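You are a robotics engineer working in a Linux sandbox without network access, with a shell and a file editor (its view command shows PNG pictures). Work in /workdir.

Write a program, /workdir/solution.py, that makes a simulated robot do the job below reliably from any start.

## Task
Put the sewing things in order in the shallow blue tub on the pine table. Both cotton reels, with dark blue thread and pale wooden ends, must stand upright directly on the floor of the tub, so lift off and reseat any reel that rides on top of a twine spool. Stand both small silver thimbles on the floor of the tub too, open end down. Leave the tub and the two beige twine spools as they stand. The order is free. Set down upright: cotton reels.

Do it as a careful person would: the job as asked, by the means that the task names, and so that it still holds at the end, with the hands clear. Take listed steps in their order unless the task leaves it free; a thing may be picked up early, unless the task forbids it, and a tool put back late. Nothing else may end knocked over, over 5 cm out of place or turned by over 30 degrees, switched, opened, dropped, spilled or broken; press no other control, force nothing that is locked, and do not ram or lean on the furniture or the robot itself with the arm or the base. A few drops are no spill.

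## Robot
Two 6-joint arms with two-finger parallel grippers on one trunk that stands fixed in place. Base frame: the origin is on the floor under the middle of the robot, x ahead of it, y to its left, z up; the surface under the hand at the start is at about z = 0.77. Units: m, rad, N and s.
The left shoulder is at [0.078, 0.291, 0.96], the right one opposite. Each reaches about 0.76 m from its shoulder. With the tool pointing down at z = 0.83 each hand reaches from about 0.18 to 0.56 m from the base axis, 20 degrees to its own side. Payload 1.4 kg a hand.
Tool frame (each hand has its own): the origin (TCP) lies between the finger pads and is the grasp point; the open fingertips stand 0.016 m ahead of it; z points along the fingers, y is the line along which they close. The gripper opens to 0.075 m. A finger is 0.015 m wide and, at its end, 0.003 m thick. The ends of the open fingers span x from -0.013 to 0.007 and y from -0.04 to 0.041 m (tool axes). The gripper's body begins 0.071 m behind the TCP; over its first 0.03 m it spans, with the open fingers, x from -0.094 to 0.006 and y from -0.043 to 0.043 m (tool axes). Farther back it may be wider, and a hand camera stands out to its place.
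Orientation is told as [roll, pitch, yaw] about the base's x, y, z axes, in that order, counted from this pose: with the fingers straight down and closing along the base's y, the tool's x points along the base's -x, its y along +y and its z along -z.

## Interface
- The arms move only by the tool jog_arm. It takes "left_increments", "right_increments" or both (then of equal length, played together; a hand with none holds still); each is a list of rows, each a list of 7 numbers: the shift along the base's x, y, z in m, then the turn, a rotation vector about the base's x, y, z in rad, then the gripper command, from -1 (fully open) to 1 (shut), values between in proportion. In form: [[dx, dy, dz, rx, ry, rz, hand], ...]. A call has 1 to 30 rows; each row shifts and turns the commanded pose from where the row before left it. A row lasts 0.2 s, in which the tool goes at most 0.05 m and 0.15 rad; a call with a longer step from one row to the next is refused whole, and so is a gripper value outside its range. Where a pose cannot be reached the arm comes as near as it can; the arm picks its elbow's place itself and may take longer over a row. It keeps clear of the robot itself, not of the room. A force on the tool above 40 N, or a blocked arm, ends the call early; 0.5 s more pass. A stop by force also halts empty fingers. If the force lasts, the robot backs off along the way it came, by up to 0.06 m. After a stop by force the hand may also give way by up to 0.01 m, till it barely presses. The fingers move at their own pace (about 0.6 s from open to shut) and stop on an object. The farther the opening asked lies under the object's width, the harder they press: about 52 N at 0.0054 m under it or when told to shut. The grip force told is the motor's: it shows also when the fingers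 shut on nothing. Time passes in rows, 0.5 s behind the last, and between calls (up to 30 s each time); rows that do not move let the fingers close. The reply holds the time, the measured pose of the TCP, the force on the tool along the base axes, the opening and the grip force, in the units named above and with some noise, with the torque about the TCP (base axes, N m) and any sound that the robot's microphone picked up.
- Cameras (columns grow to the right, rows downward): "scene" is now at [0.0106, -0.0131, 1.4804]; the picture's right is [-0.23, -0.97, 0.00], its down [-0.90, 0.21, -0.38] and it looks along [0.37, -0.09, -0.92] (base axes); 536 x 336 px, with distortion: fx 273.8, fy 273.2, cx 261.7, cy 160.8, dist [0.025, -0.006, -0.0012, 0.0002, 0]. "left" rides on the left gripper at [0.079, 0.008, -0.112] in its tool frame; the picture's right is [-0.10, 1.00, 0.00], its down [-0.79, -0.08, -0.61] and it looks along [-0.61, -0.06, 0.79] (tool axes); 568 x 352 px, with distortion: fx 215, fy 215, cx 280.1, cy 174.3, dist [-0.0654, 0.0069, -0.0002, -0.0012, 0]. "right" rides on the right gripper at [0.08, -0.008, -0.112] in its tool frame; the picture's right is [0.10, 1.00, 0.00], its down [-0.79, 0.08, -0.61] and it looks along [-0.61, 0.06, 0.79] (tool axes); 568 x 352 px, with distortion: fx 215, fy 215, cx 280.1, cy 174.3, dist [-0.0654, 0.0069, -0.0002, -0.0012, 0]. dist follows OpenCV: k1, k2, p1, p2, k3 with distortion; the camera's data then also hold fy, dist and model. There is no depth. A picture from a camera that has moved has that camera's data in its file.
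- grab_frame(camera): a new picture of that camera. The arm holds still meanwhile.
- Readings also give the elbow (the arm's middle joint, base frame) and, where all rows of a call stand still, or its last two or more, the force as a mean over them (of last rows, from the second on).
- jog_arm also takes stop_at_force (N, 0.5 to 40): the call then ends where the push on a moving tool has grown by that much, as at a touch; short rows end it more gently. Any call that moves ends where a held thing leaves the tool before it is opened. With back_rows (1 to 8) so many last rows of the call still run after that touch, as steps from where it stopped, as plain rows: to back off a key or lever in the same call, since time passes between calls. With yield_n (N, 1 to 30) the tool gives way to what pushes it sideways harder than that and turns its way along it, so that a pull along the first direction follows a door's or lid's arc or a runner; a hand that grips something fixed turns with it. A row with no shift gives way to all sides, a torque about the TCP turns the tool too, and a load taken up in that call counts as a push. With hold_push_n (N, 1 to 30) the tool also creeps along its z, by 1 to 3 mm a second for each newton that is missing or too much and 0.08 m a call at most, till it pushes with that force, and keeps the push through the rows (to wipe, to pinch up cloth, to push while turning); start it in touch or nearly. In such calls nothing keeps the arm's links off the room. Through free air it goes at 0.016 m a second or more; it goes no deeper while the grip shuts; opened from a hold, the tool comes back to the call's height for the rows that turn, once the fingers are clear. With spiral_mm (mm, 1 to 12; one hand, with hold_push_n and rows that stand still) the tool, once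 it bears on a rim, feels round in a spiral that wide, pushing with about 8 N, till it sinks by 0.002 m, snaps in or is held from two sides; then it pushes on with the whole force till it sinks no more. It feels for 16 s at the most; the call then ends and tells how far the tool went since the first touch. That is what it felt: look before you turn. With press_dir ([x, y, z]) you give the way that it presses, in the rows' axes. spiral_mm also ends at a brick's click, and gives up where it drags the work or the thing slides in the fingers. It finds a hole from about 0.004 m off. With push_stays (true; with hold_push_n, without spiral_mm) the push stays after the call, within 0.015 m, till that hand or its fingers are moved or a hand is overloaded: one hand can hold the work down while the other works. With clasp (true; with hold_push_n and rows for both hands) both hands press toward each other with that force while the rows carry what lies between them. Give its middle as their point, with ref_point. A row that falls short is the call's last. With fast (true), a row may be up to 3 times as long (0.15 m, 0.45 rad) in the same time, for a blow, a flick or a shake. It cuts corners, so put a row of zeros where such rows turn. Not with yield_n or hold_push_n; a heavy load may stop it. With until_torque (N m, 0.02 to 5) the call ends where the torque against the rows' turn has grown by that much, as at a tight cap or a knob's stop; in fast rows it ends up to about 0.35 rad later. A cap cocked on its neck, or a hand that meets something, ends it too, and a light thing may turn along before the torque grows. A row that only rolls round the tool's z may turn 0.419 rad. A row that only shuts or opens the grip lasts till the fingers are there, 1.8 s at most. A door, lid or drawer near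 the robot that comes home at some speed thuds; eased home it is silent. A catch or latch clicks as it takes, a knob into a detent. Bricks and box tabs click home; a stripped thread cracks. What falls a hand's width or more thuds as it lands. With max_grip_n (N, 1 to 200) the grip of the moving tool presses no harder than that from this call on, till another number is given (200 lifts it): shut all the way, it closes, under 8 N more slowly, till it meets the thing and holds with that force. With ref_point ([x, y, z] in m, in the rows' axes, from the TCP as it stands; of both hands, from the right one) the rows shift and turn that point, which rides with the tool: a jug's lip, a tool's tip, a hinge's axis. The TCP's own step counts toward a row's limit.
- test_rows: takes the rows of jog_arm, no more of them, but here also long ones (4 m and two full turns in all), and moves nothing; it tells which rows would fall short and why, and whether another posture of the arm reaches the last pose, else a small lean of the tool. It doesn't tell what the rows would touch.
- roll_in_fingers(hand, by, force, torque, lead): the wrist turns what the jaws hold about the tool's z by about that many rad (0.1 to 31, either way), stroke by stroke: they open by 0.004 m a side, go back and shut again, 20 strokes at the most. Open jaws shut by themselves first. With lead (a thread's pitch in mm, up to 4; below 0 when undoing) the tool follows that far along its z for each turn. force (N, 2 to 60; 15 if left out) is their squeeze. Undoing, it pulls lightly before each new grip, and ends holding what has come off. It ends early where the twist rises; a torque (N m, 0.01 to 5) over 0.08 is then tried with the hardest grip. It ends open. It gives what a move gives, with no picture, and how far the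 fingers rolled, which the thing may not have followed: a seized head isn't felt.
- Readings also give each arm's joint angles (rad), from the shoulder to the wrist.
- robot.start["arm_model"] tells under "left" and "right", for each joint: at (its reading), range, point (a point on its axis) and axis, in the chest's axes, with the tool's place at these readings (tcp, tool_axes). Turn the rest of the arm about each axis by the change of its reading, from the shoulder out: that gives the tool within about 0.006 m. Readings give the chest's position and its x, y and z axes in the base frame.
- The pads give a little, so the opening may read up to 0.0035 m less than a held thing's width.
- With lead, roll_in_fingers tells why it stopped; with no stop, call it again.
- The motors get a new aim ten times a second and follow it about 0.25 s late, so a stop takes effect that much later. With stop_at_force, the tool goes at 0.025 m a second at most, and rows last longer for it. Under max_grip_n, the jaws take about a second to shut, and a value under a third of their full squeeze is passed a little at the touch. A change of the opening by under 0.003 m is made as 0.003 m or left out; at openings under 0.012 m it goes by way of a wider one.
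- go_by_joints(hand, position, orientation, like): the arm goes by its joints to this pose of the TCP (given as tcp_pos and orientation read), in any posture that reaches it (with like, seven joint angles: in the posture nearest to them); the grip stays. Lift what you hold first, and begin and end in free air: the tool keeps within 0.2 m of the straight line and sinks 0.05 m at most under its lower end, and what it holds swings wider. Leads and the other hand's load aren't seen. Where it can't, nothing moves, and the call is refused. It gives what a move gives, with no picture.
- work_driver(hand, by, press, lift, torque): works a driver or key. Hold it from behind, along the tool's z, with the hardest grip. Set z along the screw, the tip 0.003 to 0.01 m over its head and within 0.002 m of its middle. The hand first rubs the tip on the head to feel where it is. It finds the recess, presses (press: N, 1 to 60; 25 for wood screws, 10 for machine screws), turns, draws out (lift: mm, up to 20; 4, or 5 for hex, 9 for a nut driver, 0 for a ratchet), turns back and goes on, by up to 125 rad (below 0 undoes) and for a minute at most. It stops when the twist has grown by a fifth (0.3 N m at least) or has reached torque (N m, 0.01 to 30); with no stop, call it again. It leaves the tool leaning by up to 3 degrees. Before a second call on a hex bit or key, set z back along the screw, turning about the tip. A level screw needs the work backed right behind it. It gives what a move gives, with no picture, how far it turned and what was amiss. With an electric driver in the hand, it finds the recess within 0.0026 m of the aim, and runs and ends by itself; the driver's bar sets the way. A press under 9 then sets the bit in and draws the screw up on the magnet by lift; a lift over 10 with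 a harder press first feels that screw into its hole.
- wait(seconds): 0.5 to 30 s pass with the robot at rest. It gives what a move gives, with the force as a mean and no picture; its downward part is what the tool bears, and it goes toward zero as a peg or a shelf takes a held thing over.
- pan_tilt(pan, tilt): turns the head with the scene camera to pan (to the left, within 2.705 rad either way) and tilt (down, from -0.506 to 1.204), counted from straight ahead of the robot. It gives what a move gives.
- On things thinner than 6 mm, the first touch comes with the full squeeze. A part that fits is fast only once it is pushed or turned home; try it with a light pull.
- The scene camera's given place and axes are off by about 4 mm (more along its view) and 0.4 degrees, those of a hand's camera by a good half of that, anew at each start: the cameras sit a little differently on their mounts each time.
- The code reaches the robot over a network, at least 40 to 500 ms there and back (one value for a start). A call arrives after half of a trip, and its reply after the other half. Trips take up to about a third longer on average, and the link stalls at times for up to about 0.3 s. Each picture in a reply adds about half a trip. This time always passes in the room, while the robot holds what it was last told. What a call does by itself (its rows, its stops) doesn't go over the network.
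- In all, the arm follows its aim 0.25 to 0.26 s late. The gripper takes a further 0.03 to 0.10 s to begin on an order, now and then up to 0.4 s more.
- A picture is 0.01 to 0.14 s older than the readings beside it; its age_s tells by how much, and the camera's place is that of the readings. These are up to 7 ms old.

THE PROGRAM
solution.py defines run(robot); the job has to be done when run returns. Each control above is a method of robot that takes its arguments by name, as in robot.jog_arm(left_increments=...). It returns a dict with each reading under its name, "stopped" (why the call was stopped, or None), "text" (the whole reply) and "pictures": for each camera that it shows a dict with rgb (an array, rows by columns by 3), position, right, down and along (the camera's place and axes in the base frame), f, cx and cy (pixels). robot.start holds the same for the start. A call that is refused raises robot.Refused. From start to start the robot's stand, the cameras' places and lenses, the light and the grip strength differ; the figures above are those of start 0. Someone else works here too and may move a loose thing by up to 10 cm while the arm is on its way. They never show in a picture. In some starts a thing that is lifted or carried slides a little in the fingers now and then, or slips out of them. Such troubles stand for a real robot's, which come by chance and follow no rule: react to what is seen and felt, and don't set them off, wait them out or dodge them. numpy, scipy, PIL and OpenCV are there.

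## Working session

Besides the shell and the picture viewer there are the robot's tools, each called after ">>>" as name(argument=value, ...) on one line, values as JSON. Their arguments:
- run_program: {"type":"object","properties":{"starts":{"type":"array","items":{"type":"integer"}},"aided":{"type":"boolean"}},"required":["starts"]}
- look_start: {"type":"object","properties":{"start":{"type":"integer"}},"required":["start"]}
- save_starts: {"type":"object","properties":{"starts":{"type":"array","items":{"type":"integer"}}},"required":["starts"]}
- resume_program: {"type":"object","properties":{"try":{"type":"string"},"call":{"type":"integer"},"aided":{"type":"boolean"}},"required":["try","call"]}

Start 0 reads:
time_s: 0.0
left_tcp_pos: [0.2932, 0.1594, 1.0223]
left_orientation: [-0.008, -0.004, 0.0]
left_wrist_force: [0.7, 0.6, 1.2]
left_ft_torque: [0.03, 0.02, -0.02]
left_finger_gap: 0.0751
left_finger_force: 0.1
left_joint angles: [0.466, 0.155, 0.0, 1.491, 1.491, 1.564, 0.466]
left_elbow: [0.114, 0.273, 1.2209]
right_tcp_pos: [0.3166, -0.1066, 0.9681]
right_orientation: [0.002, -0.005, 0.003]
right_wrist_force: [-1.0, 0.2, 0.1]
right_ft_torque: [-0.01, 0.01, 0.0]
right_finger_gap: 0.0751
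right_finger_force: 0.0
right_joint angles: [0.572, 0.323, 0.0, 1.494, 1.318, 1.573, 0.569]
right_elbow: [0.1471, -0.244, 1.21]
chest position: [0.0001, -0.0, 0.9601]
chest axes: [[1.0, 0.0004, 0.0], [-0.0004, 1.0, 0.0], [0.0, 0.0, 1.0]]
head pan, tilt: [-0.229, 1.176]
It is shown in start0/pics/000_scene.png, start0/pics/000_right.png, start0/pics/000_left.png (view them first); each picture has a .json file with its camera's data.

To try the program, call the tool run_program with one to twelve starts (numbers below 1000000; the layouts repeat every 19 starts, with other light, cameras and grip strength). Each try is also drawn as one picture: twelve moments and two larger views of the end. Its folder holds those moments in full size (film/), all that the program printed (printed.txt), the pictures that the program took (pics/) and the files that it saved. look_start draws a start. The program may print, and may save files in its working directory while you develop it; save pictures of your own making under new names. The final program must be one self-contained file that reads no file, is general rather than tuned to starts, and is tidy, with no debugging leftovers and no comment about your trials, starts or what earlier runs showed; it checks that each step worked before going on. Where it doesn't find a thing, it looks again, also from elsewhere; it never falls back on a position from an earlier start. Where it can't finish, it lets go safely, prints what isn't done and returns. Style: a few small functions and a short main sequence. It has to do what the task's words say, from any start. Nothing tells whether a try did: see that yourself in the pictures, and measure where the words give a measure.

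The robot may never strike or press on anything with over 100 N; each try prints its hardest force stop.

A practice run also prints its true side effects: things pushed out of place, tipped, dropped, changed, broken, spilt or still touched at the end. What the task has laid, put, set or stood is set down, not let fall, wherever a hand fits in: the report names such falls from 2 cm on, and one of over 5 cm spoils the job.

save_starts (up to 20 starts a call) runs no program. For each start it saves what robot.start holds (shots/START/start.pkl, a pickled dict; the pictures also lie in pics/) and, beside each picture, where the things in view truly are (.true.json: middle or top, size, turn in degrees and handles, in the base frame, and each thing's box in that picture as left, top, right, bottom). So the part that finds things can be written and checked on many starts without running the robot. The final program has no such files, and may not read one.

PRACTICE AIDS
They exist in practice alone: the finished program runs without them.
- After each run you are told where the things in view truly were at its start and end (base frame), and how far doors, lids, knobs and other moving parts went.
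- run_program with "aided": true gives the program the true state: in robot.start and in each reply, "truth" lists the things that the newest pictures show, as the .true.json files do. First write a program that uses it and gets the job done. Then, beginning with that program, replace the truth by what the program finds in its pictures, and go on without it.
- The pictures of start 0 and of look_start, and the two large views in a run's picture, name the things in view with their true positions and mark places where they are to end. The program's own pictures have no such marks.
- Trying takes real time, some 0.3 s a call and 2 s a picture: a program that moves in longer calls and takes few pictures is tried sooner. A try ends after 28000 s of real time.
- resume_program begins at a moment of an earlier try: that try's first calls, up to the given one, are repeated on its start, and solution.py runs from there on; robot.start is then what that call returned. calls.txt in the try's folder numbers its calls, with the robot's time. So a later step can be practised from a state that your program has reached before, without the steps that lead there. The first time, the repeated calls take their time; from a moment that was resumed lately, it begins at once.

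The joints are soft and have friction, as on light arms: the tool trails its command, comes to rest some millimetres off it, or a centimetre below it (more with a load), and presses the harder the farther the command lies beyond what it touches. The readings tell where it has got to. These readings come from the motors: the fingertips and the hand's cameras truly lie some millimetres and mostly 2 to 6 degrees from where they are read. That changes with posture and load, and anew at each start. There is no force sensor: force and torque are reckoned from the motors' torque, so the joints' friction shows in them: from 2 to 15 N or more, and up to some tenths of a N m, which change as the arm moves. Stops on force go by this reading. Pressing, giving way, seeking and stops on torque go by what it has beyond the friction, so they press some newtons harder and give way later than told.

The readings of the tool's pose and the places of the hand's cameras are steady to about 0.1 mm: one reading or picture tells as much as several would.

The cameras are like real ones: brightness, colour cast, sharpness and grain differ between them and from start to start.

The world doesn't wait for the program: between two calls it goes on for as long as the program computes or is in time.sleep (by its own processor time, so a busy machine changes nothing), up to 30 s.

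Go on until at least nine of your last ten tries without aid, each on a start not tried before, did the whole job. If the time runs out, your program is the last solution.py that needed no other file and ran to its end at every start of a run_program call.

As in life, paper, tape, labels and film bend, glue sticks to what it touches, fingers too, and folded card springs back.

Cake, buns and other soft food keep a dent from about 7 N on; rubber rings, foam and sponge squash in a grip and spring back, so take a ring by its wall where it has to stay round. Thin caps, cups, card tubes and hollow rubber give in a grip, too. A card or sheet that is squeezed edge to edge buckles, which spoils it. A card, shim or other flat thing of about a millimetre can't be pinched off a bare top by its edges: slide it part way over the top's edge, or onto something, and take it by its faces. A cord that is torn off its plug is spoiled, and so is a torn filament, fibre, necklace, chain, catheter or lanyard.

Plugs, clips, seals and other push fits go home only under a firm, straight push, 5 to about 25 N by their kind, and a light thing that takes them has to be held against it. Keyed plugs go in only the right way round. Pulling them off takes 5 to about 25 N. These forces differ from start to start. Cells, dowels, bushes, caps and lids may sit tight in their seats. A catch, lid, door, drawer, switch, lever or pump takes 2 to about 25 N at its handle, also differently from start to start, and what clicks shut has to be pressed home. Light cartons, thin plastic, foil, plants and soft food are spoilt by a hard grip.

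```bash
cd /workdir; ls -laR . | head -50; cat start0/pics/*.json; nproc; free -g; python3 -c "import cv2, scipy, numpy; print(cv2.__version__, scipy.__version__, numpy.__version__)"; python3 --version; pip list 2>/dev/null
```

```text
.:
total 16
drwxr-xr-x  4 agent agent 4096 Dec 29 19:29 .
drwxr-xr-x 22 root  root  4096 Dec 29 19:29 ..
drwxr-xr-x  2 agent agent 4096 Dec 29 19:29 pics
drwxr-xr-x  3 agent agent 4096 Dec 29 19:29 start0

./pics:
total 8
drwxr-xr-x 2 agent agent 4096 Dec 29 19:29 .
drwxr-xr-x 4 agent agent 4096 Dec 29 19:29 ..

./start0:
total 12
drwxr-xr-x 3 agent agent 4096 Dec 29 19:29 .
drwxr-xr-x 4 agent agent 4096 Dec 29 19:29 ..
drwxr-xr-x 2 agent agent 4096 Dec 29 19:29 pics

./start0/pics:
total 844
drwxr-xr-x 2 agent agent   4096 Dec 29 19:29 .
drwxr-xr-x 3 agent agent   4096 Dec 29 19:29 ..
-rw-r--r-- 1 agent agent    276 Jan  1  1970 000_left.json
-rw-r--r-- 1 agent agent 274070 Jan  1  1970 000_left.png
-rw-r--r-- 1 agent agent    278 Jan  1  1970 000_right.json
-rw-r--r-- 1 agent agent 291792 Jan  1  1970 000_right.png
-rw-r--r-- 1 agent agent    277 Jan  1  1970 000_scene.json
-rw-r--r-- 1 agent agent 270422 Jan  1  1970 000_scene.png
{"position": [0.213, 0.1687, 1.1338], "right": [0.0978, 0.9951, -0.0101], "down": [0.7858, -0.071, 0.6143], "along": [0.6107, -0.068, -0.789], "f": 215.0, "cx": 280.1, "cy": 174.3, "fy": 215.0, "dist": [-0.0654, 0.0069, -0.0002, -0.0012, 0], "model": "radial", "age_s": 0.044}{"position": [0.2367, -0.1151, 1.0798], "right": [-0.1014, 0.9948, 0.0002], "down": [0.7835, 0.0797, 0.6162], "along": [0.613, 0.0626, -0.7876], "f": 215.0, "cx": 280.1, "cy": 174.3, "fy": 215.0, "dist": [-0.0654, 0.0069, -0.0002, -0.0012, 0], "model": "radial", "age_s": 0.025}{"position": [0.0106, -0.0131, 1.4804], "right": [-0.2261, -0.9741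, 0.0], "down": [-0.8996, 0.2088, -0.3837], "along": [0.3738, -0.0867, -0.9235], "f": 273.8, "cx": 261.7, "cy": 160.8, "fy": 273.2, "dist": [0.025, -0.006, -0.0012, 0.0002, 0], "model": "radial", "age_s": 0.045}2
               total        used        free      shared  buff/cache   available
Mem:               3           0           3           0           0           3
Swap:              0           0           0
4.12.0 1.16.1 2.3.5
Python 3.13.15
```

View /workdir/start0/pics/000_scene.png

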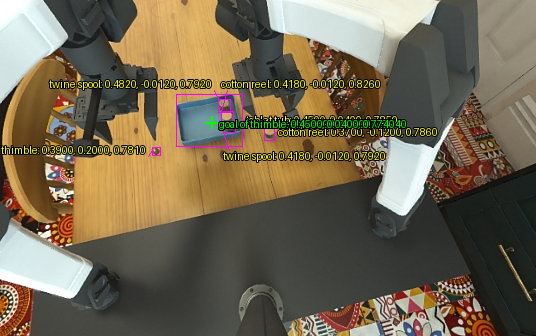

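View /workdir/start0/pics/000_right.png

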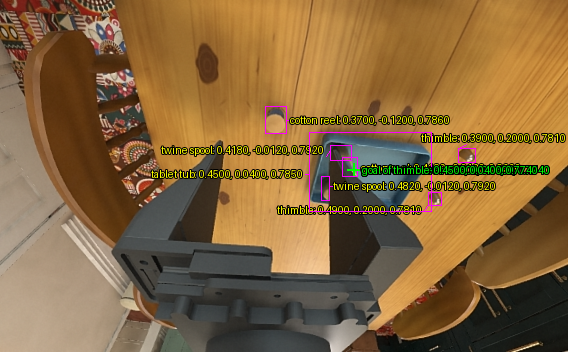

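View /workdir/start0/pics/000_left.png

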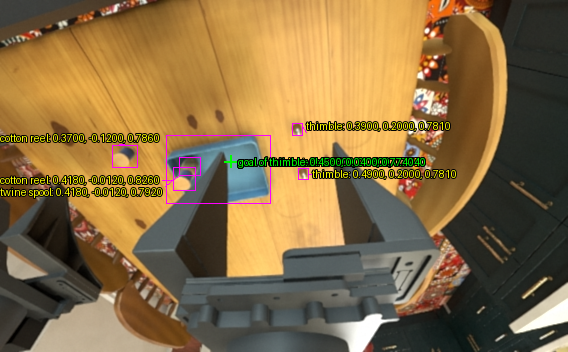

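>>> save_starts(starts=[0,1,2,3,4,5,6,7,8,9,10,11,12,13,14,15,16,17,18])

```text
shots/0: start.pkl, pics/000_scene.true.json, pics/000_right.true.json, pics/000_left.true.json
shots/1: start.pkl, pics/000_scene.true.json, pics/000_right.true.json, pics/000_left.true.json
shots/2: start.pkl, pics/000_scene.true.json, pics/000_right.true.json, pics/000_left.true.json
shots/3: start.pkl, pics/000_scene.true.json, pics/000_right.true.json, pics/000_left.true.json
shots/4: start.pkl, pics/000_scene.true.json, pics/000_right.true.json, pics/000_left.true.json
shots/5: start.pkl, pics/000_scene.true.json, pics/000_right.true.json, pics/000_left.true.json
shots/6: start.pkl, pics/000_scene.true.json, pics/000_right.true.json, pics/000_left.true.json
shots/7: start.pkl, pics/000_scene.true.json, pics/000_right.true.json, pics/000_left.true.json
shots/8: start.pkl, pics/000_scene.true.json, pics/000_right.true.json, pics/000_left.true.json
shots/9: start.pkl, pics/000_scene.true.json, pics/000_right.true.json, pics/000_left.true.json
shots/10: start.pkl, pics/000_scene.true.json, pics/000_right.true.json, pics/000_left.true.json
shots/11: start.pkl, pics/000_scene.true.json, pics/000_right.true.json, pics/000_left.true.json
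shots/12: start.pkl, pics/000_scene.true.json, pics/000_right.true.json, pics/000_left.true.json
shots/13: start.pkl, pics/000_scene.true.json, pics/000_right.true.json, pics/000_left.true.json
shots/14: start.pkl, pics/000_scene.true.json, pics/000_right.true.json, pics/000_left.true.json
shots/15: start.pkl, pics/000_scene.true.json, pics/000_right.true.json, pics/000_left.true.json
shots/16: start.pkl, pics/000_scene.true.json, pics/000_right.true.json, pics/000_left.true.json
shots/17: start.pkl, pics/000_scene.true.json, pics/000_right.true.json, pics/000_left.true.json
shots/18: start.pkl, pics/000_scene.true.json, pics/000_right.true.json, pics/000_left.true.json
```

```bash
cd /workdir; ls shots/0 shots/0/pics; cat shots/0/pics/000_right.true.json; echo; python3 -c "
import pickle
s=pickle.load(open('shots/0/start.pkl','rb'))
for k,v in s.items():
    if k=='pictures':
        for c,p in v.items(): print(c,{kk:(vv if kk!='rgb' else vv.shape) for kk,vv in p.items()})
    else: print(k,repr(v))
"
```

```text
shots/0:
pics
start.pkl

shots/0/pics:
000_left.json
000_left.png
000_left.true.json
000_right.json
000_right.png
000_right.true.json
000_scene.json
000_scene.png
000_scene.true.json
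{"time_s": 0.0, "things": [{"name": "cotton reel", "centre": [0.418, -0.012, 0.826], "size": [0.029, 0.029, 0.032], "yaw": 90.0, "tilt": 0, "foot_top_z": [0.81, 0.842], "box": [342, 157, 357, 176]}, {"name": "tablet tub", "top": [0.45, 0.04, 0.774], "size": [0.164, 0.124], "yaw": 90.0}, {"name": "cotton reel", "centre": [0.37, -0.12, 0.786], "size": [0.029, 0.029, 0.032], "yaw": 90.0, "tilt": 0, "foot_top_z": [0.77, 0.802], "box": [265, 106, 286, 133]}, {"name": "thimble", "centre": [0.39, 0.2, 0.781], "size": [0.019, 0.019, 0.022], "yaw": 90.0, "tilt": 0, "foot_top_z": [0.77, 0.792], "box": [458, 148, 475, 162]}, {"name": "thimble", "centre": [0.49, 0.2, 0.781], "size": [0.019, 0.019, 0.022], "yaw": 90.0, "tilt": 0, "foot_top_z": [0.77, 0.792], "box": [428, 192, 441, 205]}, {"name": "twine spool", "centre": [0.418, -0.012, 0.792], "size": [0.03, 0.03, 0.036], "yaw": 90.0, "tilt": 0, "foot_top_z": [0.774, 0.81], "box": [330, 145, 351, 160]}, {"name": "twine spool", "centre": [0.482, -0.012, 0.792], "size": [0.03, 0.03, 0.036], "yaw": 90.0, "tilt": 0, "foot_top_z": [0.774, 0.81], "box": [321, 176, 329, 200]}, {"name": "tablet tub", "centre": [0.45, 0.04, 0.785], "size": [0.17, 0.13, 0.03], "yaw": 90.0, "tilt": 0, "foot_top_z": [0.77, 0.8], "box": [309, 132, 431, 211]}]}
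stopped None
text 'time_s: 0.0\nleft_tcp_pos: [0.2932, 0.1594, 1.0223]\nleft_orientation: [-0.008, -0.004, 0.0]\nleft_wrist_force: [0.7, 0.6, 1.2]\nleft_ft_torque: [0.03, 0.02, -0.02]\nleft_finger_gap: 0.0751\nleft_finger_force: 0.1\nleft_joint angles: [0.466, 0.155, 0.0, 1.491, 1.491, 1.564, 0.466]\nleft_elbow: [0.114, 0.273, 1.2209]\nright_tcp_pos: [0.3166, -0.1066, 0.9681]\nright_orientation: [0.002, -0.005, 0.003]\nright_wrist_force: [-1.0, 0.2, 0.1]\nright_ft_torque: [-0.01, 0.01, 0.0]\nright_finger_gap: 0.0751\nright_finger_force: 0.0\nright_joint angles: [0.572, 0.323, 0.0, 1.494, 1.318, 1.573, 0.569]\nright_elbow: [0.1471, -0.244, 1.21]\nchest position: [0.0001, -0.0, 0.9601]\nchest axes: [[1.0, 0.0004, 0.0], [-0.0004, 1.0, 0.0], [0.0, 0.0, 1.0]]\nhead pan, tilt: [-0.229, 1.176]'
time_s 0.0
left_tcp_pos [0.2932, 0.1594, 1.0223]
left_orientation [-0.008, -0.004, 0.0]
left_wrist_force [0.7, 0.6, 1.2]
left_ft_torque [0.03, 0.02, -0.02]
left_finger_gap 0.0751
left_finger_force 0.1
left_joint angles [0.466, 0.155, 0.0, 1.491, 1.491, 1.564, 0.466]
left_elbow [0.114, 0.273, 1.2209]
right_tcp_pos [0.3166, -0.1066, 0.9681]
right_orientation [0.002, -0.005, 0.003]
right_wrist_force [-1.0, 0.2, 0.1]
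right_ft_torque [-0.01, 0.01, 0.0]
right_finger_gap 0.0751
right_finger_force 0.0
right_joint angles [0.572, 0.323, 0.0, 1.494, 1.318, 1.573, 0.569]
right_elbow [0.1471, -0.244, 1.21]
chest position [0.0001, -0.0, 0.9601]
chest axes [[1.0, 0.0004, 0.0], [-0.0004, 1.0, 0.0], [0.0, 0.0, 1.0]]
head pan, tilt [-0.229, 1.176]
scene {'position': array([ 0.0106, -0.0131,  1.4804]), 'right': array([-0.2261, -0.9741,  0.    ]), 'down': array([-0.8996,  0.2088, -0.3837]), 'along': array([ 0.3738, -0.0867, -0.9235]), 'f': 273.8, 'cx': 261.7, 'cy': 160.8, 'fy': 273.2, 'dist': array([ 0.025 , -0.006 , -0.0012,  0.0002,  0.    ]), 'model': 'radial', 'age_s': 0.045, 'rgb': (336, 536, 3)}
right {'position': array([ 0.2367, -0.1151,  1.0798]), 'right': array([-1.014e-01,  9.948e-01,  2.000e-04]), 'down': array([0.7835, 0.0797, 0.6162]), 'along': array([ 0.613 ,  0.0626, -0.7876]), 'f': 215.0, 'cx': 280.1, 'cy': 174.3, 'fy': 215.0, 'dist': array([-0.0654,  0.0069, -0.0002, -0.0012,  0.    ]), 'model': 'radial', 'age_s': 0.025, 'rgb': (352, 568, 3)}
left {'position': array([0.213 , 0.1687, 1.1338]), 'right': array([ 0.0978,  0.9951, -0.0101]), 'down': array([ 0.7858, -0.071 ,  0.6143]), 'along': array([ 0.6107, -0.068 , -0.789 ]), 'f': 215.0, 'cx': 280.1, 'cy': 174.3, 'fy': 215.0, 'dist': array([-0.0654,  0.0069, -0.0002, -0.0012,  0.    ]), 'model': 'radial', 'age_s': 0.044, 'rgb': (352, 568, 3)}
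arm_model {'left': {'at': [0.46653, 0.15464, 0.0, 1.49016, 1.49051, 1.56434, 0.46618], 'range': [[-2.58309, 3.01942], [-1.53589, 2.05949], [0.0, 0.0], [0.03491, 3.05433], [-1.53589, 1.53589], [0.03491, 3.10669], [-2.05949, 2.05949]], 'point': [[0.06, 0.3, -0.0409], [0.0779, 0.291, 0.0], [0.0779, 0.291, 0.0], [0.1142, 0.2727, 0.2609], [0.3363, 0.1608, 0.3026], [0.3721, 0.1429, 0.2288], [0.3369, 0.1603, 0.1933]], 'axis': [[0.0, 0.0, -1.0], [0.4497, 0.8932, 0.0], [0.0, 0.0, 0.0], [0.4497, 0.8932, 0.0], [0.4497, 0.8932, 0.0], [0.8932, -0.4497, 0.0063], [-0.0027, 0.0086, 1.0]], 'slides': [False, False, False, False, False, False, False], 'tcp': [0.2932, 0.1592, 0.0622], 'tool_axes': [[-1.0, 0.0003, -0.0027], [0.0003, 1.0, -0.0086], [0.0027, -0.0086, -1.0]]}, 'right': {'at': [0.57282, 0.32306, 0.0, 1.4947, 1.31755, 1.57202, 0.56898], 'range': [[-2.58309, 3.01942], [-1.53589, 2.05949], [0.0, 0.0], [0.03491, 3.05433], [-1.53589, 1.53589], [0.03491, 3.10669], [-2.05949, 2.05949]], 'point': [[0.06, -0.3, -0.0409], [0.0768, -0.2891, 0.0], [0.0768, -0.2891, 0.0], [0.1472, -0.2437, 0.2503], [0.3592, -0.107, 0.2487], [0.3928, -0.0854, 0.1749], [0.3598, -0.1067, 0.1394]], 'axis': [[0.0, 0.0, 1.0], [-0.542, 0.8404, 0.0], [0.0, 0.0, 0.0], [-0.542, 0.8404, 0.0], [-0.542, 0.8404, 0.0], [-0.8403, -0.542, -0.0064], [0.0061, 0.0024, -1.0]], 'slides': [False, False, False, False, False, False, False], 'tcp': [0.3166, -0.1065, 0.0081], 'tool_axes': [[-1.0, -0.0038, -0.0061], [-0.0038, 1.0, 0.0024], [0.0061, 0.0024, -1.0]]}}
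```

```bash
cd /workdir; cat > /tmp/lay.py <<'E'
import json,pickle,glob
for s in range(19):
    seen={}
    for c in ['scene','left','right']:
        for t in json.load(open(f'shots/{s}/pics/000_{c}.true.json'))['things']:
            if 'centre' in t: seen[(t['name'],tuple(t['centre']))]=t
    st=pickle.load(open(f'shots/{s}/start.pkl','rb'))
    print('==',s,st['left_tcp_pos'],st['right_tcp_pos'],st['head pan, tilt'],st['pictures']['scene']['position'],st['pictures']['scene']['rgb'].shape,st['pictures']['scene']['f'],st['pictures']['left']['rgb'].shape,st['pictures']['left']['f'], st['chest position'])
    for k in sorted(seen):
        t=seen[k]; print('  ',t['name'],t['centre'],t['size'],t['yaw'],t['tilt'],t['foot_top_z'])
E
python3 /tmp/lay.py
```

```text
== 0 [0.2932, 0.1594, 1.0223] [0.3166, -0.1066, 0.9681] [-0.229, 1.176] [ 0.0106 -0.0131  1.4804] (336, 536, 3) 273.8 (352, 568, 3) 215.0 [0.0001, -0.0, 0.9601]
   cotton reel [0.37, -0.12, 0.786] [0.029, 0.029, 0.032] 90.0 0 [0.77, 0.802]
   cotton reel [0.418, -0.012, 0.826] [0.029, 0.029, 0.032] 90.0 0 [0.81, 0.842]
   tablet tub [0.45, 0.04, 0.785] [0.17, 0.13, 0.03] 90.0 0 [0.77, 0.8]
   thimble [0.39, 0.2, 0.781] [0.019, 0.019, 0.022] 90.0 0 [0.77, 0.792]
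   thimble [0.49, 0.2, 0.781] [0.019, 0.019, 0.022] 90.0 0 [0.77, 0.792]
   twine spool [0.418, -0.012, 0.792] [0.03, 0.03, 0.036] 90.0 0 [0.774, 0.81]
   twine spool [0.482, -0.012, 0.792] [0.03, 0.03, 0.036] 90.0 0 [0.774, 0.81]
== 1 [0.3016, 0.1445, 0.9674] [0.3009, -0.1428, 0.9672] [-0.197, 1.201] [ 0.0093 -0.011   1.4791] (336, 536, 3) 217.5 (352, 568, 3) 215.0 [-0.0, 0.0001, 0.9601]
   cotton reel [0.32, -0.17, 0.786] [0.029, 0.029, 0.032] 90.0 0 [0.77, 0.802]
   cotton reel [0.368, -0.062, 0.826] [0.029, 0.029, 0.032] 90.0 0 [0.81, 0.842]
   tablet tub [0.4, -0.01, 0.785] [0.17, 0.13, 0.03] 90.0 0 [0.77, 0.8]
   thimble [0.34, 0.15, 0.781] [0.019, 0.019, 0.022] 90.0 0 [0.77, 0.792]
   thimble [0.44, 0.15, 0.781] [0.019, 0.019, 0.022] 90.0 0 [0.77, 0.792]
   twine spool [0.368, -0.062, 0.792] [0.03, 0.03, 0.036] 90.0 0 [0.774, 0.81]
   twine spool [0.432, -0.062, 0.792] [0.03, 0.03, 0.036] 90.0 0 [0.774, 0.81]
== 2 [0.3058, 0.1315, 0.9678] [0.2657, -0.4557, 1.0131] [-0.054, 1.089] [ 0.0183 -0.0034  1.4857] (336, 536, 3) 277.8 (352, 568, 3) 215.0 [0.0, -0.0003, 0.9599]
   cotton reel [0.42, -0.17, 0.786] [0.029, 0.029, 0.032] 90.0 0 [0.77, 0.802]
   cotton reel [0.468, -0.062, 0.826] [0.029, 0.029, 0.032] 90.0 0 [0.81, 0.842]
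   tablet tub [0.5, -0.01, 0.785] [0.17, 0.13, 0.03] 90.0 0 [0.77, 0.8]
   thimble [0.44, 0.15, 0.781] [0.019, 0.019, 0.022] 90.0 0 [0.77, 0.792]
   thimble [0.54, 0.15, 0.781] [0.019, 0.019, 0.022] 90.0 0 [0.77, 0.792]
   twine spool [0.468, -0.062, 0.792] [0.03, 0.03, 0.036] 90.0 0 [0.774, 0.81]
   twine spool [0.532, -0.062, 0.792] [0.03, 0.03, 0.036] 90.0 0 [0.774, 0.81]
== 3 [0.2945, 0.1568, 1.0168] [0.3084, -0.125, 0.968] [-0.237, 0.942] [ 0.0257 -0.0174  1.4959] (336, 536, 3) 218.7 (352, 568, 3) 215.0 [0.0001, -0.0, 0.96]
   cotton reel [0.37, -0.17, 0.786] [0.029, 0.029, 0.032] 90.0 0 [0.77, 0.802]
   cotton reel [0.418, -0.062, 0.826] [0.029, 0.029, 0.032] 90.0 0 [0.81, 0.842]
   tablet tub [0.45, -0.01, 0.785] [0.17, 0.13, 0.03] 90.0 0 [0.77, 0.8]
   thimble [0.39, 0.15, 0.781] [0.019, 0.019, 0.022] 90.0 0 [0.77, 0.792]
   thimble [0.49, 0.15, 0.781] [0.019, 0.019, 0.022] 90.0 0 [0.77, 0.792]
   twine spool [0.418, -0.062, 0.792] [0.03, 0.03, 0.036] 90.0 0 [0.774, 0.81]
   twine spool [0.482, -0.062, 0.792] [0.03, 0.03, 0.036] 90.0 0 [0.774, 0.81]
== 4 [0.348, 0.1845, 0.9665] [0.2833, -0.4312, 0.9629] [0.387, 1.18] [0.0076 0.0218 1.4802] (336, 536, 3) 292.3 (352, 568, 3) 215.0 [0.0001, -0.0001, 0.96]
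   cotton reel [0.37, -0.12, 0.786] [0.029, 0.029, 0.032] 90.0 0 [0.77, 0.802]
   cotton reel [0.418, -0.012, 0.826] [0.029, 0.029, 0.032] 90.0 0 [0.81, 0.842]
   tablet tub [0.45, 0.04, 0.785] [0.17, 0.13, 0.03] 90.0 0 [0.77, 0.8]
   thimble [0.39, 0.2, 0.781] [0.019, 0.019, 0.022] 90.0 0 [0.77, 0.792]
   thimble [0.49, 0.2, 0.781] [0.019, 0.019, 0.022] 90.0 0 [0.77, 0.792]
   twine spool [0.418, -0.012, 0.792] [0.03, 0.03, 0.036] 90.0 0 [0.774, 0.81]
   twine spool [0.482, -0.012, 0.792] [0.03, 0.03, 0.036] 90.0 0 [0.774, 0.81]
== 5 [0.2919, 0.1619, 0.9886] [0.3108, -0.1192, 0.9685] [-0.412, 1.168] [ 0.0079 -0.0236  1.4809] (336, 536, 3) 280.3 (352, 568, 3) 215.0 [0.0001, 0.0001, 0.9599]
   cotton reel [0.32, -0.17, 0.786] [0.029, 0.029, 0.032] 90.0 0 [0.77, 0.802]
   cotton reel [0.368, -0.062, 0.826] [0.029, 0.029, 0.032] 90.0 0 [0.81, 0.842]
   tablet tub [0.4, -0.01, 0.785] [0.17, 0.13, 0.03] 90.0 0 [0.77, 0.8]
   thimble [0.34, 0.15, 0.781] [0.019, 0.019, 0.022] 90.0 0 [0.77, 0.792]
   thimble [0.44, 0.15, 0.781] [0.019, 0.019, 0.022] 90.0 0 [0.77, 0.792]
   twine spool [0.368, -0.062, 0.792] [0.03, 0.03, 0.036] 90.0 0 [0.774, 0.81]
   twine spool [0.432, -0.062, 0.792] [0.03, 0.03, 0.036] 90.0 0 [0.774, 0.81]
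== 6 [0.2558, 0.0929, 1.0216] [0.2659, -0.4581, 0.9659] [0.358, 1.201] [0.0068 0.0197 1.479 ] (336, 536, 3) 242.8 (352, 568, 3) 215.0 [0.0002, 0.0001, 0.9599]
   cotton reel [0.42, -0.17, 0.786] [0.029, 0.029, 0.032] 90.0 0 [0.77, 0.802]
   cotton reel [0.468, -0.062, 0.826] [0.029, 0.029, 0.032] 90.0 0 [0.81, 0.842]
   tablet tub [0.5, -0.01, 0.785] [0.17, 0.13, 0.03] 90.0 0 [0.77, 0.8]
   thimble [0.44, 0.15, 0.781] [0.019, 0.019, 0.022] 90.0 0 [0.77, 0.792]
   thimble [0.54, 0.15, 0.781] [0.019, 0.019, 0.022] 90.0 0 [0.77, 0.792]
   twine spool [0.468, -0.062, 0.792] [0.03, 0.03, 0.036] 90.0 0 [0.774, 0.81]
   twine spool [0.532, -0.062, 0.792] [0.03, 0.03, 0.036] 90.0 0 [0.774, 0.81]
== 7 [0.288, 0.1681, 1.0121] [0.3062, -0.1294, 0.9678] [-0.04, 1.108] [ 0.017  -0.0024  1.4845] (336, 536, 3) 226.3 (352, 568, 3) 215.0 [-0.0002, -0.0002, 0.96]
   cotton reel [0.37, -0.17, 0.786] [0.029, 0.029, 0.032] 90.0 0 [0.77, 0.802]
   cotton reel [0.418, -0.062, 0.826] [0.029, 0.029, 0.032] 90.0 0 [0.81, 0.842]
   tablet tub [0.45, -0.01, 0.785] [0.17, 0.13, 0.03] 90.0 0 [0.77, 0.8]
   thimble [0.39, 0.15, 0.781] [0.019, 0.019, 0.022] 90.0 0 [0.77, 0.792]
   thimble [0.49, 0.15, 0.781] [0.019, 0.019, 0.022] 90.0 0 [0.77, 0.792]
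   twine spool [0.418, -0.062, 0.792] [0.03, 0.03, 0.036] 90.0 0 [0.774, 0.81]
   twine spool [0.482, -0.062, 0.792] [0.03, 0.03, 0.036] 90.0 0 [0.774, 0.81]
== 8 [0.3472, 0.1903, 0.9677] [0.2626, -0.0809, 1.0194] [-0.028, 1.145] [ 0.0144 -0.0017  1.4822] (336, 536, 3) 275.9 (352, 568, 3) 215.0 [0.0001, 0.0001, 0.96]
   cotton reel [0.37, -0.12, 0.786] [0.029, 0.029, 0.032] 90.0 0 [0.77, 0.802]
   cotton reel [0.418, -0.012, 0.826] [0.029, 0.029, 0.032] 90.0 0 [0.81, 0.842]
   tablet tub [0.45, 0.04, 0.785] [0.17, 0.13, 0.03] 90.0 0 [0.77, 0.8]
   thimble [0.39, 0.2, 0.781] [0.019, 0.019, 0.022] 90.0 0 [0.77, 0.792]
   thimble [0.49, 0.2, 0.781] [0.019, 0.019, 0.022] 90.0 0 [0.77, 0.792]
   twine spool [0.418, -0.012, 0.792] [0.03, 0.03, 0.036] 90.0 0 [0.774, 0.81]
   twine spool [0.482, -0.012, 0.792] [0.03, 0.03, 0.036] 90.0 0 [0.774, 0.81]
== 9 [0.3501, 0.1819, 0.968] [0.3172, -0.1012, 0.9678] [-0.279, 1.007] [ 0.0211 -0.0192  1.4912] (336, 536, 3) 249.8 (352, 568, 3) 215.0 [-0.0001, 0.0001, 0.9599]
   cotton reel [0.32, -0.17, 0.786] [0.029, 0.029, 0.032] 90.0 0 [0.77, 0.802]
   cotton reel [0.368, -0.062, 0.826] [0.029, 0.029, 0.032] 90.0 0 [0.81, 0.842]
   tablet tub [0.4, -0.01, 0.785] [0.17, 0.13, 0.03] 90.0 0 [0.77, 0.8]
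   thimble [0.34, 0.15, 0.781] [0.019, 0.019, 0.022] 90.0 0 [0.77, 0.792]
   thimble [0.44, 0.15, 0.781] [0.019, 0.019, 0.022] 90.0 0 [0.77, 0.792]
   twine spool [0.368, -0.062, 0.792] [0.03, 0.03, 0.036] 90.0 0 [0.774, 0.81]
   twine spool [0.432, -0.062, 0.792] [0.03, 0.03, 0.036] 90.0 0 [0.774, 0.81]
== 10 [0.307, 0.1286, 0.9677] [0.3117, -0.1158, 0.9672] [0.394, 1.03] [0.0181 0.0267 1.4881] (336, 536, 3) 246.2 (352, 568, 3) 215.0 [-0.0, -0.0, 0.96]
   cotton reel [0.42, -0.17, 0.786] [0.029, 0.029, 0.032] 90.0 0 [0.77, 0.802]
   cotton reel [0.468, -0.062, 0.826] [0.029, 0.029, 0.032] 90.0 0 [0.81, 0.842]
   tablet tub [0.5, -0.01, 0.785] [0.17, 0.13, 0.03] 90.0 0 [0.77, 0.8]
   thimble [0.44, 0.15, 0.781] [0.019, 0.019, 0.022] 90.0 0 [0.77, 0.792]
   thimble [0.54, 0.15, 0.781] [0.019, 0.019, 0.022] 90.0 0 [0.77, 0.792]
   twine spool [0.468, -0.062, 0.792] [0.03, 0.03, 0.036] 90.0 0 [0.774, 0.81]
   twine spool [0.532, -0.062, 0.792] [0.03, 0.03, 0.036] 90.0 0 [0.774, 0.81]
== 11 [0.3464, 0.1895, 0.9676] [0.3093, -0.1267, 0.9677] [-0.131, 1.114] [ 0.0162 -0.0082  1.4842] (336, 536, 3) 231.0 (352, 568, 3) 215.0 [-0.0002, 0.0001, 0.9601]
   cotton reel [0.37, -0.17, 0.786] [0.029, 0.029, 0.032] 90.0 0 [0.77, 0.802]
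   cotton reel [0.418, -0.062, 0.826] [0.029, 0.029, 0.032] 90.0 0 [0.81, 0.842]
   tablet tub [0.45, -0.01, 0.785] [0.17, 0.13, 0.03] 90.0 0 [0.77, 0.8]
   thimble [0.39, 0.15, 0.781] [0.019, 0.019, 0.022] 90.0 0 [0.77, 0.792]
   thimble [0.49, 0.15, 0.781] [0.019, 0.019, 0.022] 90.0 0 [0.77, 0.792]
   twine spool [0.418, -0.062, 0.792] [0.03, 0.03, 0.036] 90.0 0 [0.774, 0.81]
   twine spool [0.482, -0.062, 0.792] [0.03, 0.03, 0.036] 90.0 0 [0.774, 0.81]
== 12 [0.2827, 0.1785, 1.0006] [0.3241, -0.0852, 0.9732] [-0.101, 1.201] [ 0.0101 -0.0057  1.479 ] (336, 536, 3) 240.2 (352, 568, 3) 215.0 [0.0, 0.0002, 0.9598]
   cotton reel [0.37, -0.12, 0.786] [0.029, 0.029, 0.032] 90.0 0 [0.77, 0.802]
   cotton reel [0.418, -0.012, 0.826] [0.029, 0.029, 0.032] 90.0 0 [0.81, 0.842]
   tablet tub [0.45, 0.04, 0.785] [0.17, 0.13, 0.03] 90.0 0 [0.77, 0.8]
   thimble [0.39, 0.2, 0.781] [0.019, 0.019, 0.022] 90.0 0 [0.77, 0.792]
   thimble [0.49, 0.2, 0.781] [0.019, 0.019, 0.022] 90.0 0 [0.77, 0.792]
   twine spool [0.418, -0.012, 0.792] [0.03, 0.03, 0.036] 90.0 0 [0.774, 0.81]
   twine spool [0.482, -0.012, 0.792] [0.03, 0.03, 0.036] 90.0 0 [0.774, 0.81]
== 13 [0.3439, 0.1932, 0.968] [0.2502, -0.1068, 1.0205] [-0.323, 1.073] [ 0.0161 -0.0208  1.4867] (336, 536, 3) 265.3 (352, 568, 3) 215.0 [-0.0001, 0.0, 0.9599]
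   cotton reel [0.32, -0.17, 0.786] [0.029, 0.029, 0.032] 90.0 0 [0.77, 0.802]
   cotton reel [0.368, -0.062, 0.826] [0.029, 0.029, 0.032] 90.0 0 [0.81, 0.842]
   tablet tub [0.4, -0.01, 0.785] [0.17, 0.13, 0.03] 90.0 0 [0.77, 0.8]
   thimble [0.34, 0.15, 0.781] [0.019, 0.019, 0.022] 90.0 0 [0.77, 0.792]
   thimble [0.44, 0.15, 0.781] [0.019, 0.019, 0.022] 90.0 0 [0.77, 0.792]
   twine spool [0.368, -0.062, 0.792] [0.03, 0.03, 0.036] 90.0 0 [0.774, 0.81]
   twine spool [0.432, -0.062, 0.792] [0.03, 0.03, 0.036] 90.0 0 [0.774, 0.81]
== 14 [0.3472, 0.1901, 0.9681] [0.2971, -0.1518, 1.007] [-0.166, 0.906] [ 0.0289 -0.0124  1.4986] (336, 536, 3) 273.3 (352, 568, 3) 215.0 [0.0, -0.0, 0.96]
   cotton reel [0.42, -0.17, 0.786] [0.029, 0.029, 0.032] 90.0 0 [0.77, 0.802]
   cotton reel [0.468, -0.062, 0.826] [0.029, 0.029, 0.032] 90.0 0 [0.81, 0.842]
   tablet tub [0.5, -0.01, 0.785] [0.17, 0.13, 0.03] 90.0 0 [0.77, 0.8]
   thimble [0.44, 0.15, 0.781] [0.019, 0.019, 0.022] 90.0 0 [0.77, 0.792]
   thimble [0.54, 0.15, 0.781] [0.019, 0.019, 0.022] 90.0 0 [0.77, 0.792]
   twine spool [0.468, -0.062, 0.792] [0.03, 0.03, 0.036] 90.0 0 [0.774, 0.81]
   twine spool [0.532, -0.062, 0.792] [0.03, 0.03, 0.036] 90.0 0 [0.774, 0.81]
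== 15 [0.2901, 0.1673, 1.0288] [0.3004, -0.1437, 0.9674] [-0.452, 0.984] [ 0.0182 -0.0311  1.4929] (336, 536, 3) 239.2 (352, 568, 3) 215.0 [-0.0, -0.0, 0.9601]
   cotton reel [0.37, -0.17, 0.786] [0.029, 0.029, 0.032] 90.0 0 [0.77, 0.802]
   cotton reel [0.418, -0.062, 0.826] [0.029, 0.029, 0.032] 90.0 0 [0.81, 0.842]
   tablet tub [0.45, -0.01, 0.785] [0.17, 0.13, 0.03] 90.0 0 [0.77, 0.8]
   thimble [0.39, 0.15, 0.781] [0.019, 0.019, 0.022] 90.0 0 [0.77, 0.792]
   thimble [0.49, 0.15, 0.781] [0.019, 0.019, 0.022] 90.0 0 [0.77, 0.792]
   twine spool [0.418, -0.062, 0.792] [0.03, 0.03, 0.036] 90.0 0 [0.774, 0.81]
   twine spool [0.482, -0.062, 0.792] [0.03, 0.03, 0.036] 90.0 0 [0.774, 0.81]
== 16 [0.2881, 0.1685, 1.0063] [0.3137, -0.1116, 0.9931] [0.122, 1.201] [0.01   0.0069 1.479 ] (336, 536, 3) 231.8 (352, 568, 3) 215.0 [-0.0, -0.0001, 0.96]
   cotton reel [0.42, -0.17, 0.786] [0.029, 0.029, 0.032] 90.0 0 [0.77, 0.802]
   cotton reel [0.468, -0.062, 0.826] [0.029, 0.029, 0.032] 90.0 0 [0.81, 0.842]
   tablet tub [0.5, -0.01, 0.785] [0.17, 0.13, 0.03] 90.0 0 [0.77, 0.8]
   thimble [0.44, 0.15, 0.781] [0.019, 0.019, 0.022] 90.0 0 [0.77, 0.792]
   thimble [0.54, 0.15, 0.781] [0.019, 0.019, 0.022] 90.0 0 [0.77, 0.792]
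   twine spool [0.468, -0.062, 0.792] [0.03, 0.03, 0.036] 90.0 0 [0.774, 0.81]
   twine spool [0.532, -0.062, 0.792] [0.03, 0.03, 0.036] 90.0 0 [0.774, 0.81]
== 17 [0.2894, 0.1656, 1.0107] [0.3034, -0.136, 0.9671] [-0.323, 1.126] [ 0.0127 -0.0197  1.4834] (336, 536, 3) 254.5 (352, 568, 3) 215.0 [-0.0001, -0.0, 0.9602]
   cotton reel [0.37, -0.17, 0.786] [0.029, 0.029, 0.032] 90.0 0 [0.77, 0.802]
   cotton reel [0.418, -0.062, 0.826] [0.029, 0.029, 0.032] 90.0 0 [0.81, 0.842]
   tablet tub [0.45, -0.01, 0.785] [0.17, 0.13, 0.03] 90.0 0 [0.77, 0.8]
   thimble [0.39, 0.15, 0.781] [0.019, 0.019, 0.022] 90.0 0 [0.77, 0.792]
   thimble [0.49, 0.15, 0.781] [0.019, 0.019, 0.022] 90.0 0 [0.77, 0.792]
   twine spool [0.418, -0.062, 0.792] [0.03, 0.03, 0.036] 90.0 0 [0.774, 0.81]
   twine spool [0.482, -0.062, 0.792] [0.03, 0.03, 0.036] 90.0 0 [0.774, 0.81]
== 18 [0.3476, 0.1888, 0.9679] [0.3087, -0.1238, 0.9679] [-0.372, 1.201] [ 0.0066 -0.0204  1.479 ] (336, 536, 3) 244.5 (352, 568, 3) 215.0 [0.0, 0.0001, 0.9601]
   cotton reel [0.37, -0.17, 0.786] [0.029, 0.029, 0.032] 90.0 0 [0.77, 0.802]
   cotton reel [0.418, -0.062, 0.826] [0.029, 0.029, 0.032] 90.0 0 [0.81, 0.842]
   tablet tub [0.45, -0.01, 0.785] [0.17, 0.13, 0.03] 90.0 0 [0.77, 0.8]
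   thimble [0.39, 0.15, 0.781] [0.019, 0.019, 0.022] 90.0 0 [0.77, 0.792]
   thimble [0.49, 0.15, 0.781] [0.019, 0.019, 0.022] 90.0 0 [0.77, 0.792]
   twine spool [0.418, -0.062, 0.792] [0.03, 0.03, 0.036] 90.0 0 [0.774, 0.81]
   twine spool [0.482, -0.062, 0.792] [0.03, 0.03, 0.036] 90.0 0 [0.774, 0.81]
```

```bash
cd /workdir; mkdir -p view; python3 -c "
import cv2,numpy as np
for c in ['scene','left','right']:
  for part,rng in enumerate([range(0,9),range(9,19)]):
    ims=[cv2.resize(cv2.imread(f'shots/{s}/pics/000_{c}.png'),(568,352)) for s in rng]
    while len(ims)%3: ims.append(np.zeros_like(ims[0]))
    cv2.imwrite(f'view/{c}{part}.png',np.vstack([np.hstack(ims[i:i+3]) for i in range(0,len(ims),3)]))
"
```

```text
(no output)
```

View /workdir/view/scene0.png

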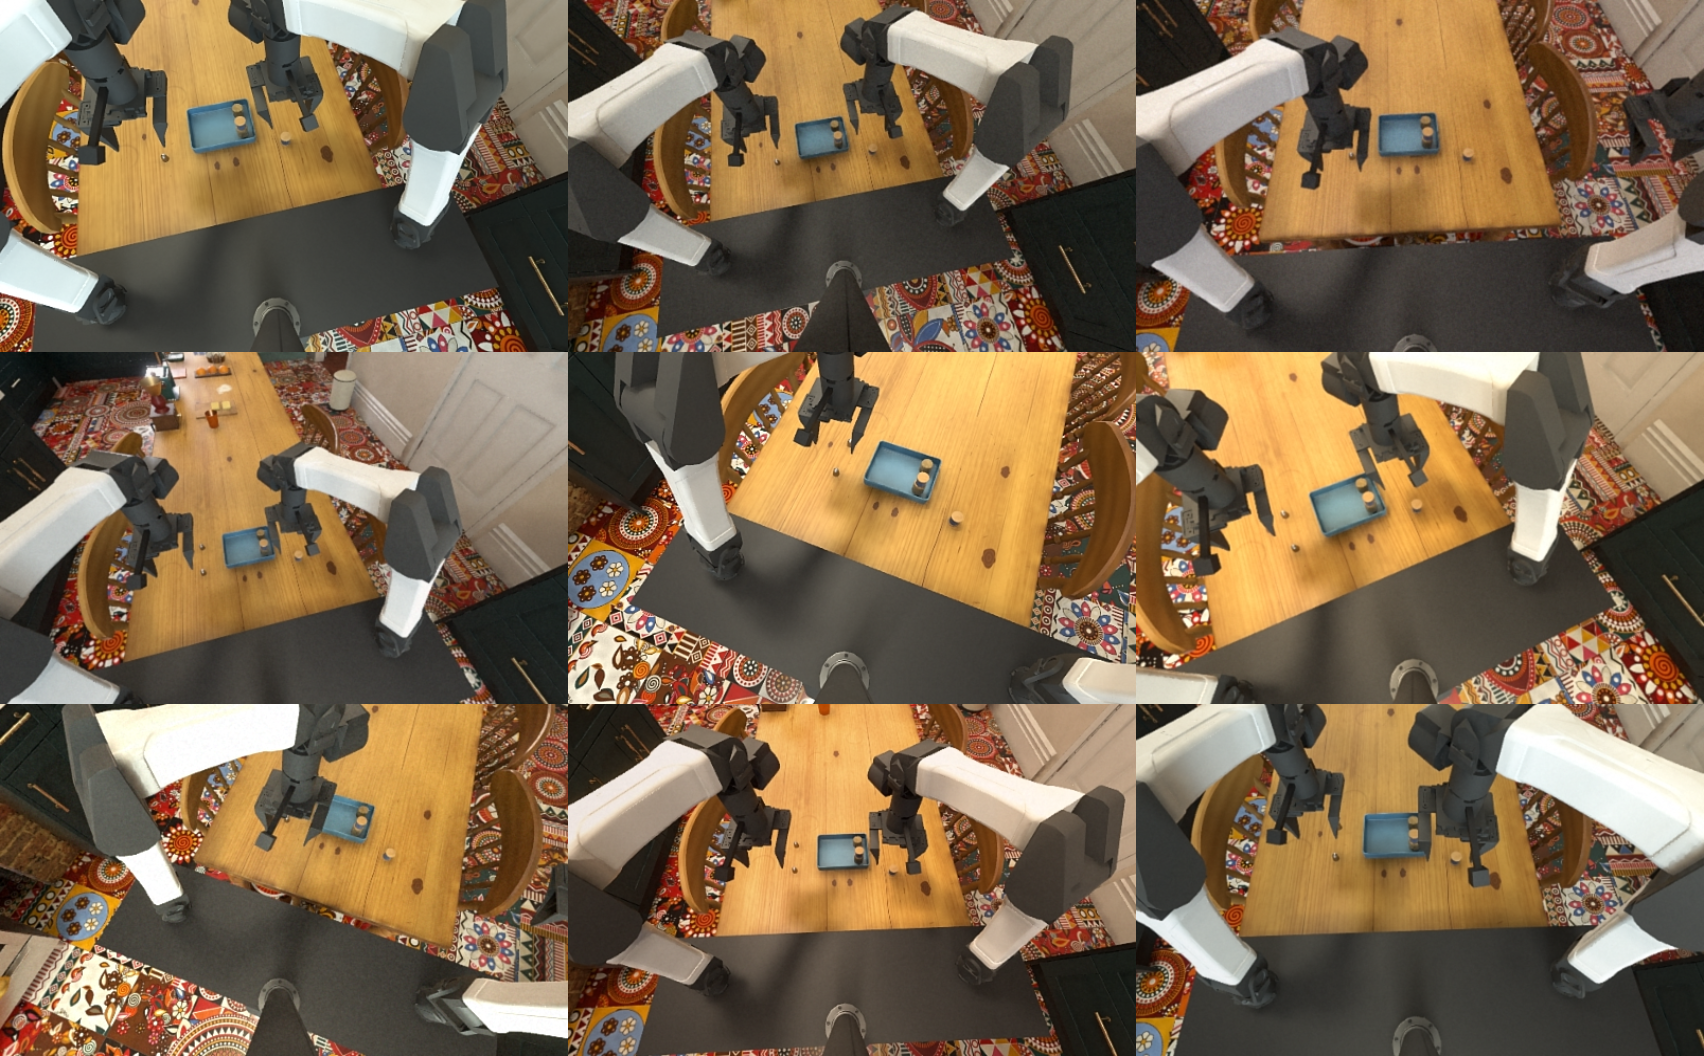

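View /workdir/view/right0.png

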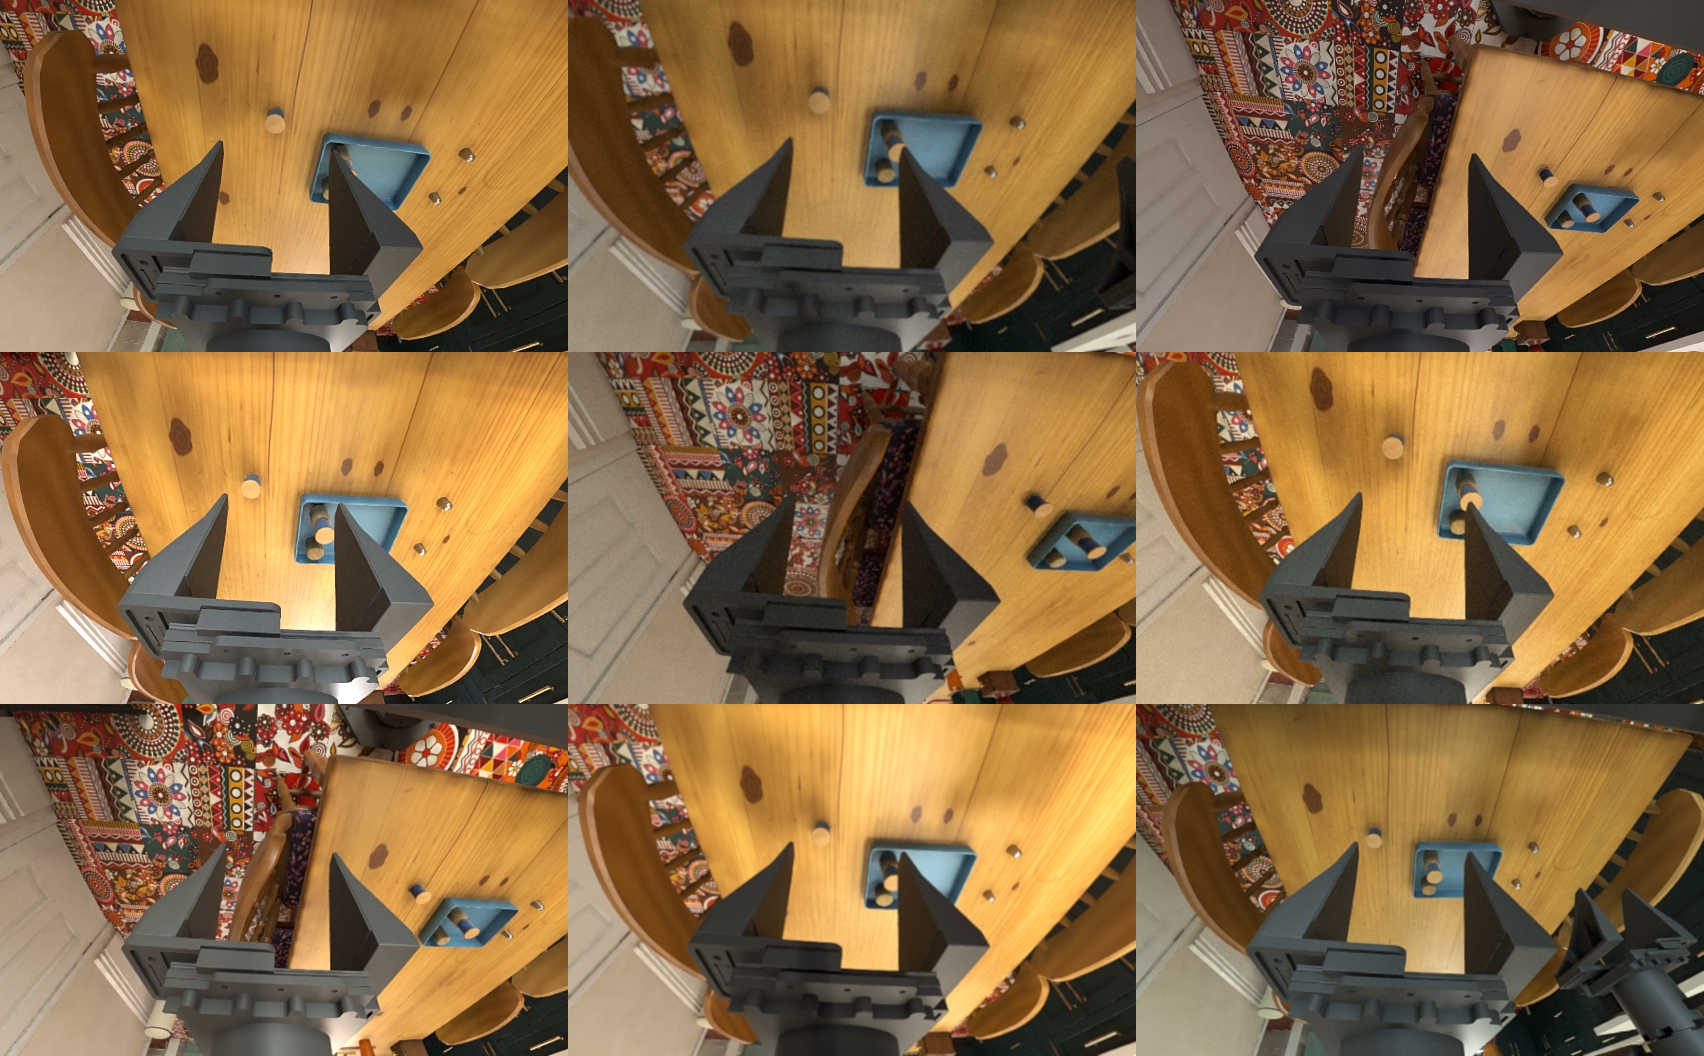

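```bash
cd /workdir; python3 -c "
import cv2,numpy as np
def crop(s,c,x0,y0,x1,y1,k): return cv2.resize(cv2.imread(f'shots/{s}/pics/000_{c}.png')[y0:y1,x0:x1],None,fx=k,fy=k,interpolation=cv2.INTER_CUBIC)
a=crop(3,'right',220,90,480,230,5); b=crop(4,'scene',220,70,480,210,5)
cv2.imwrite('view/z.png',np.vstack([a,b]))
"
```

```text
(no output)
```

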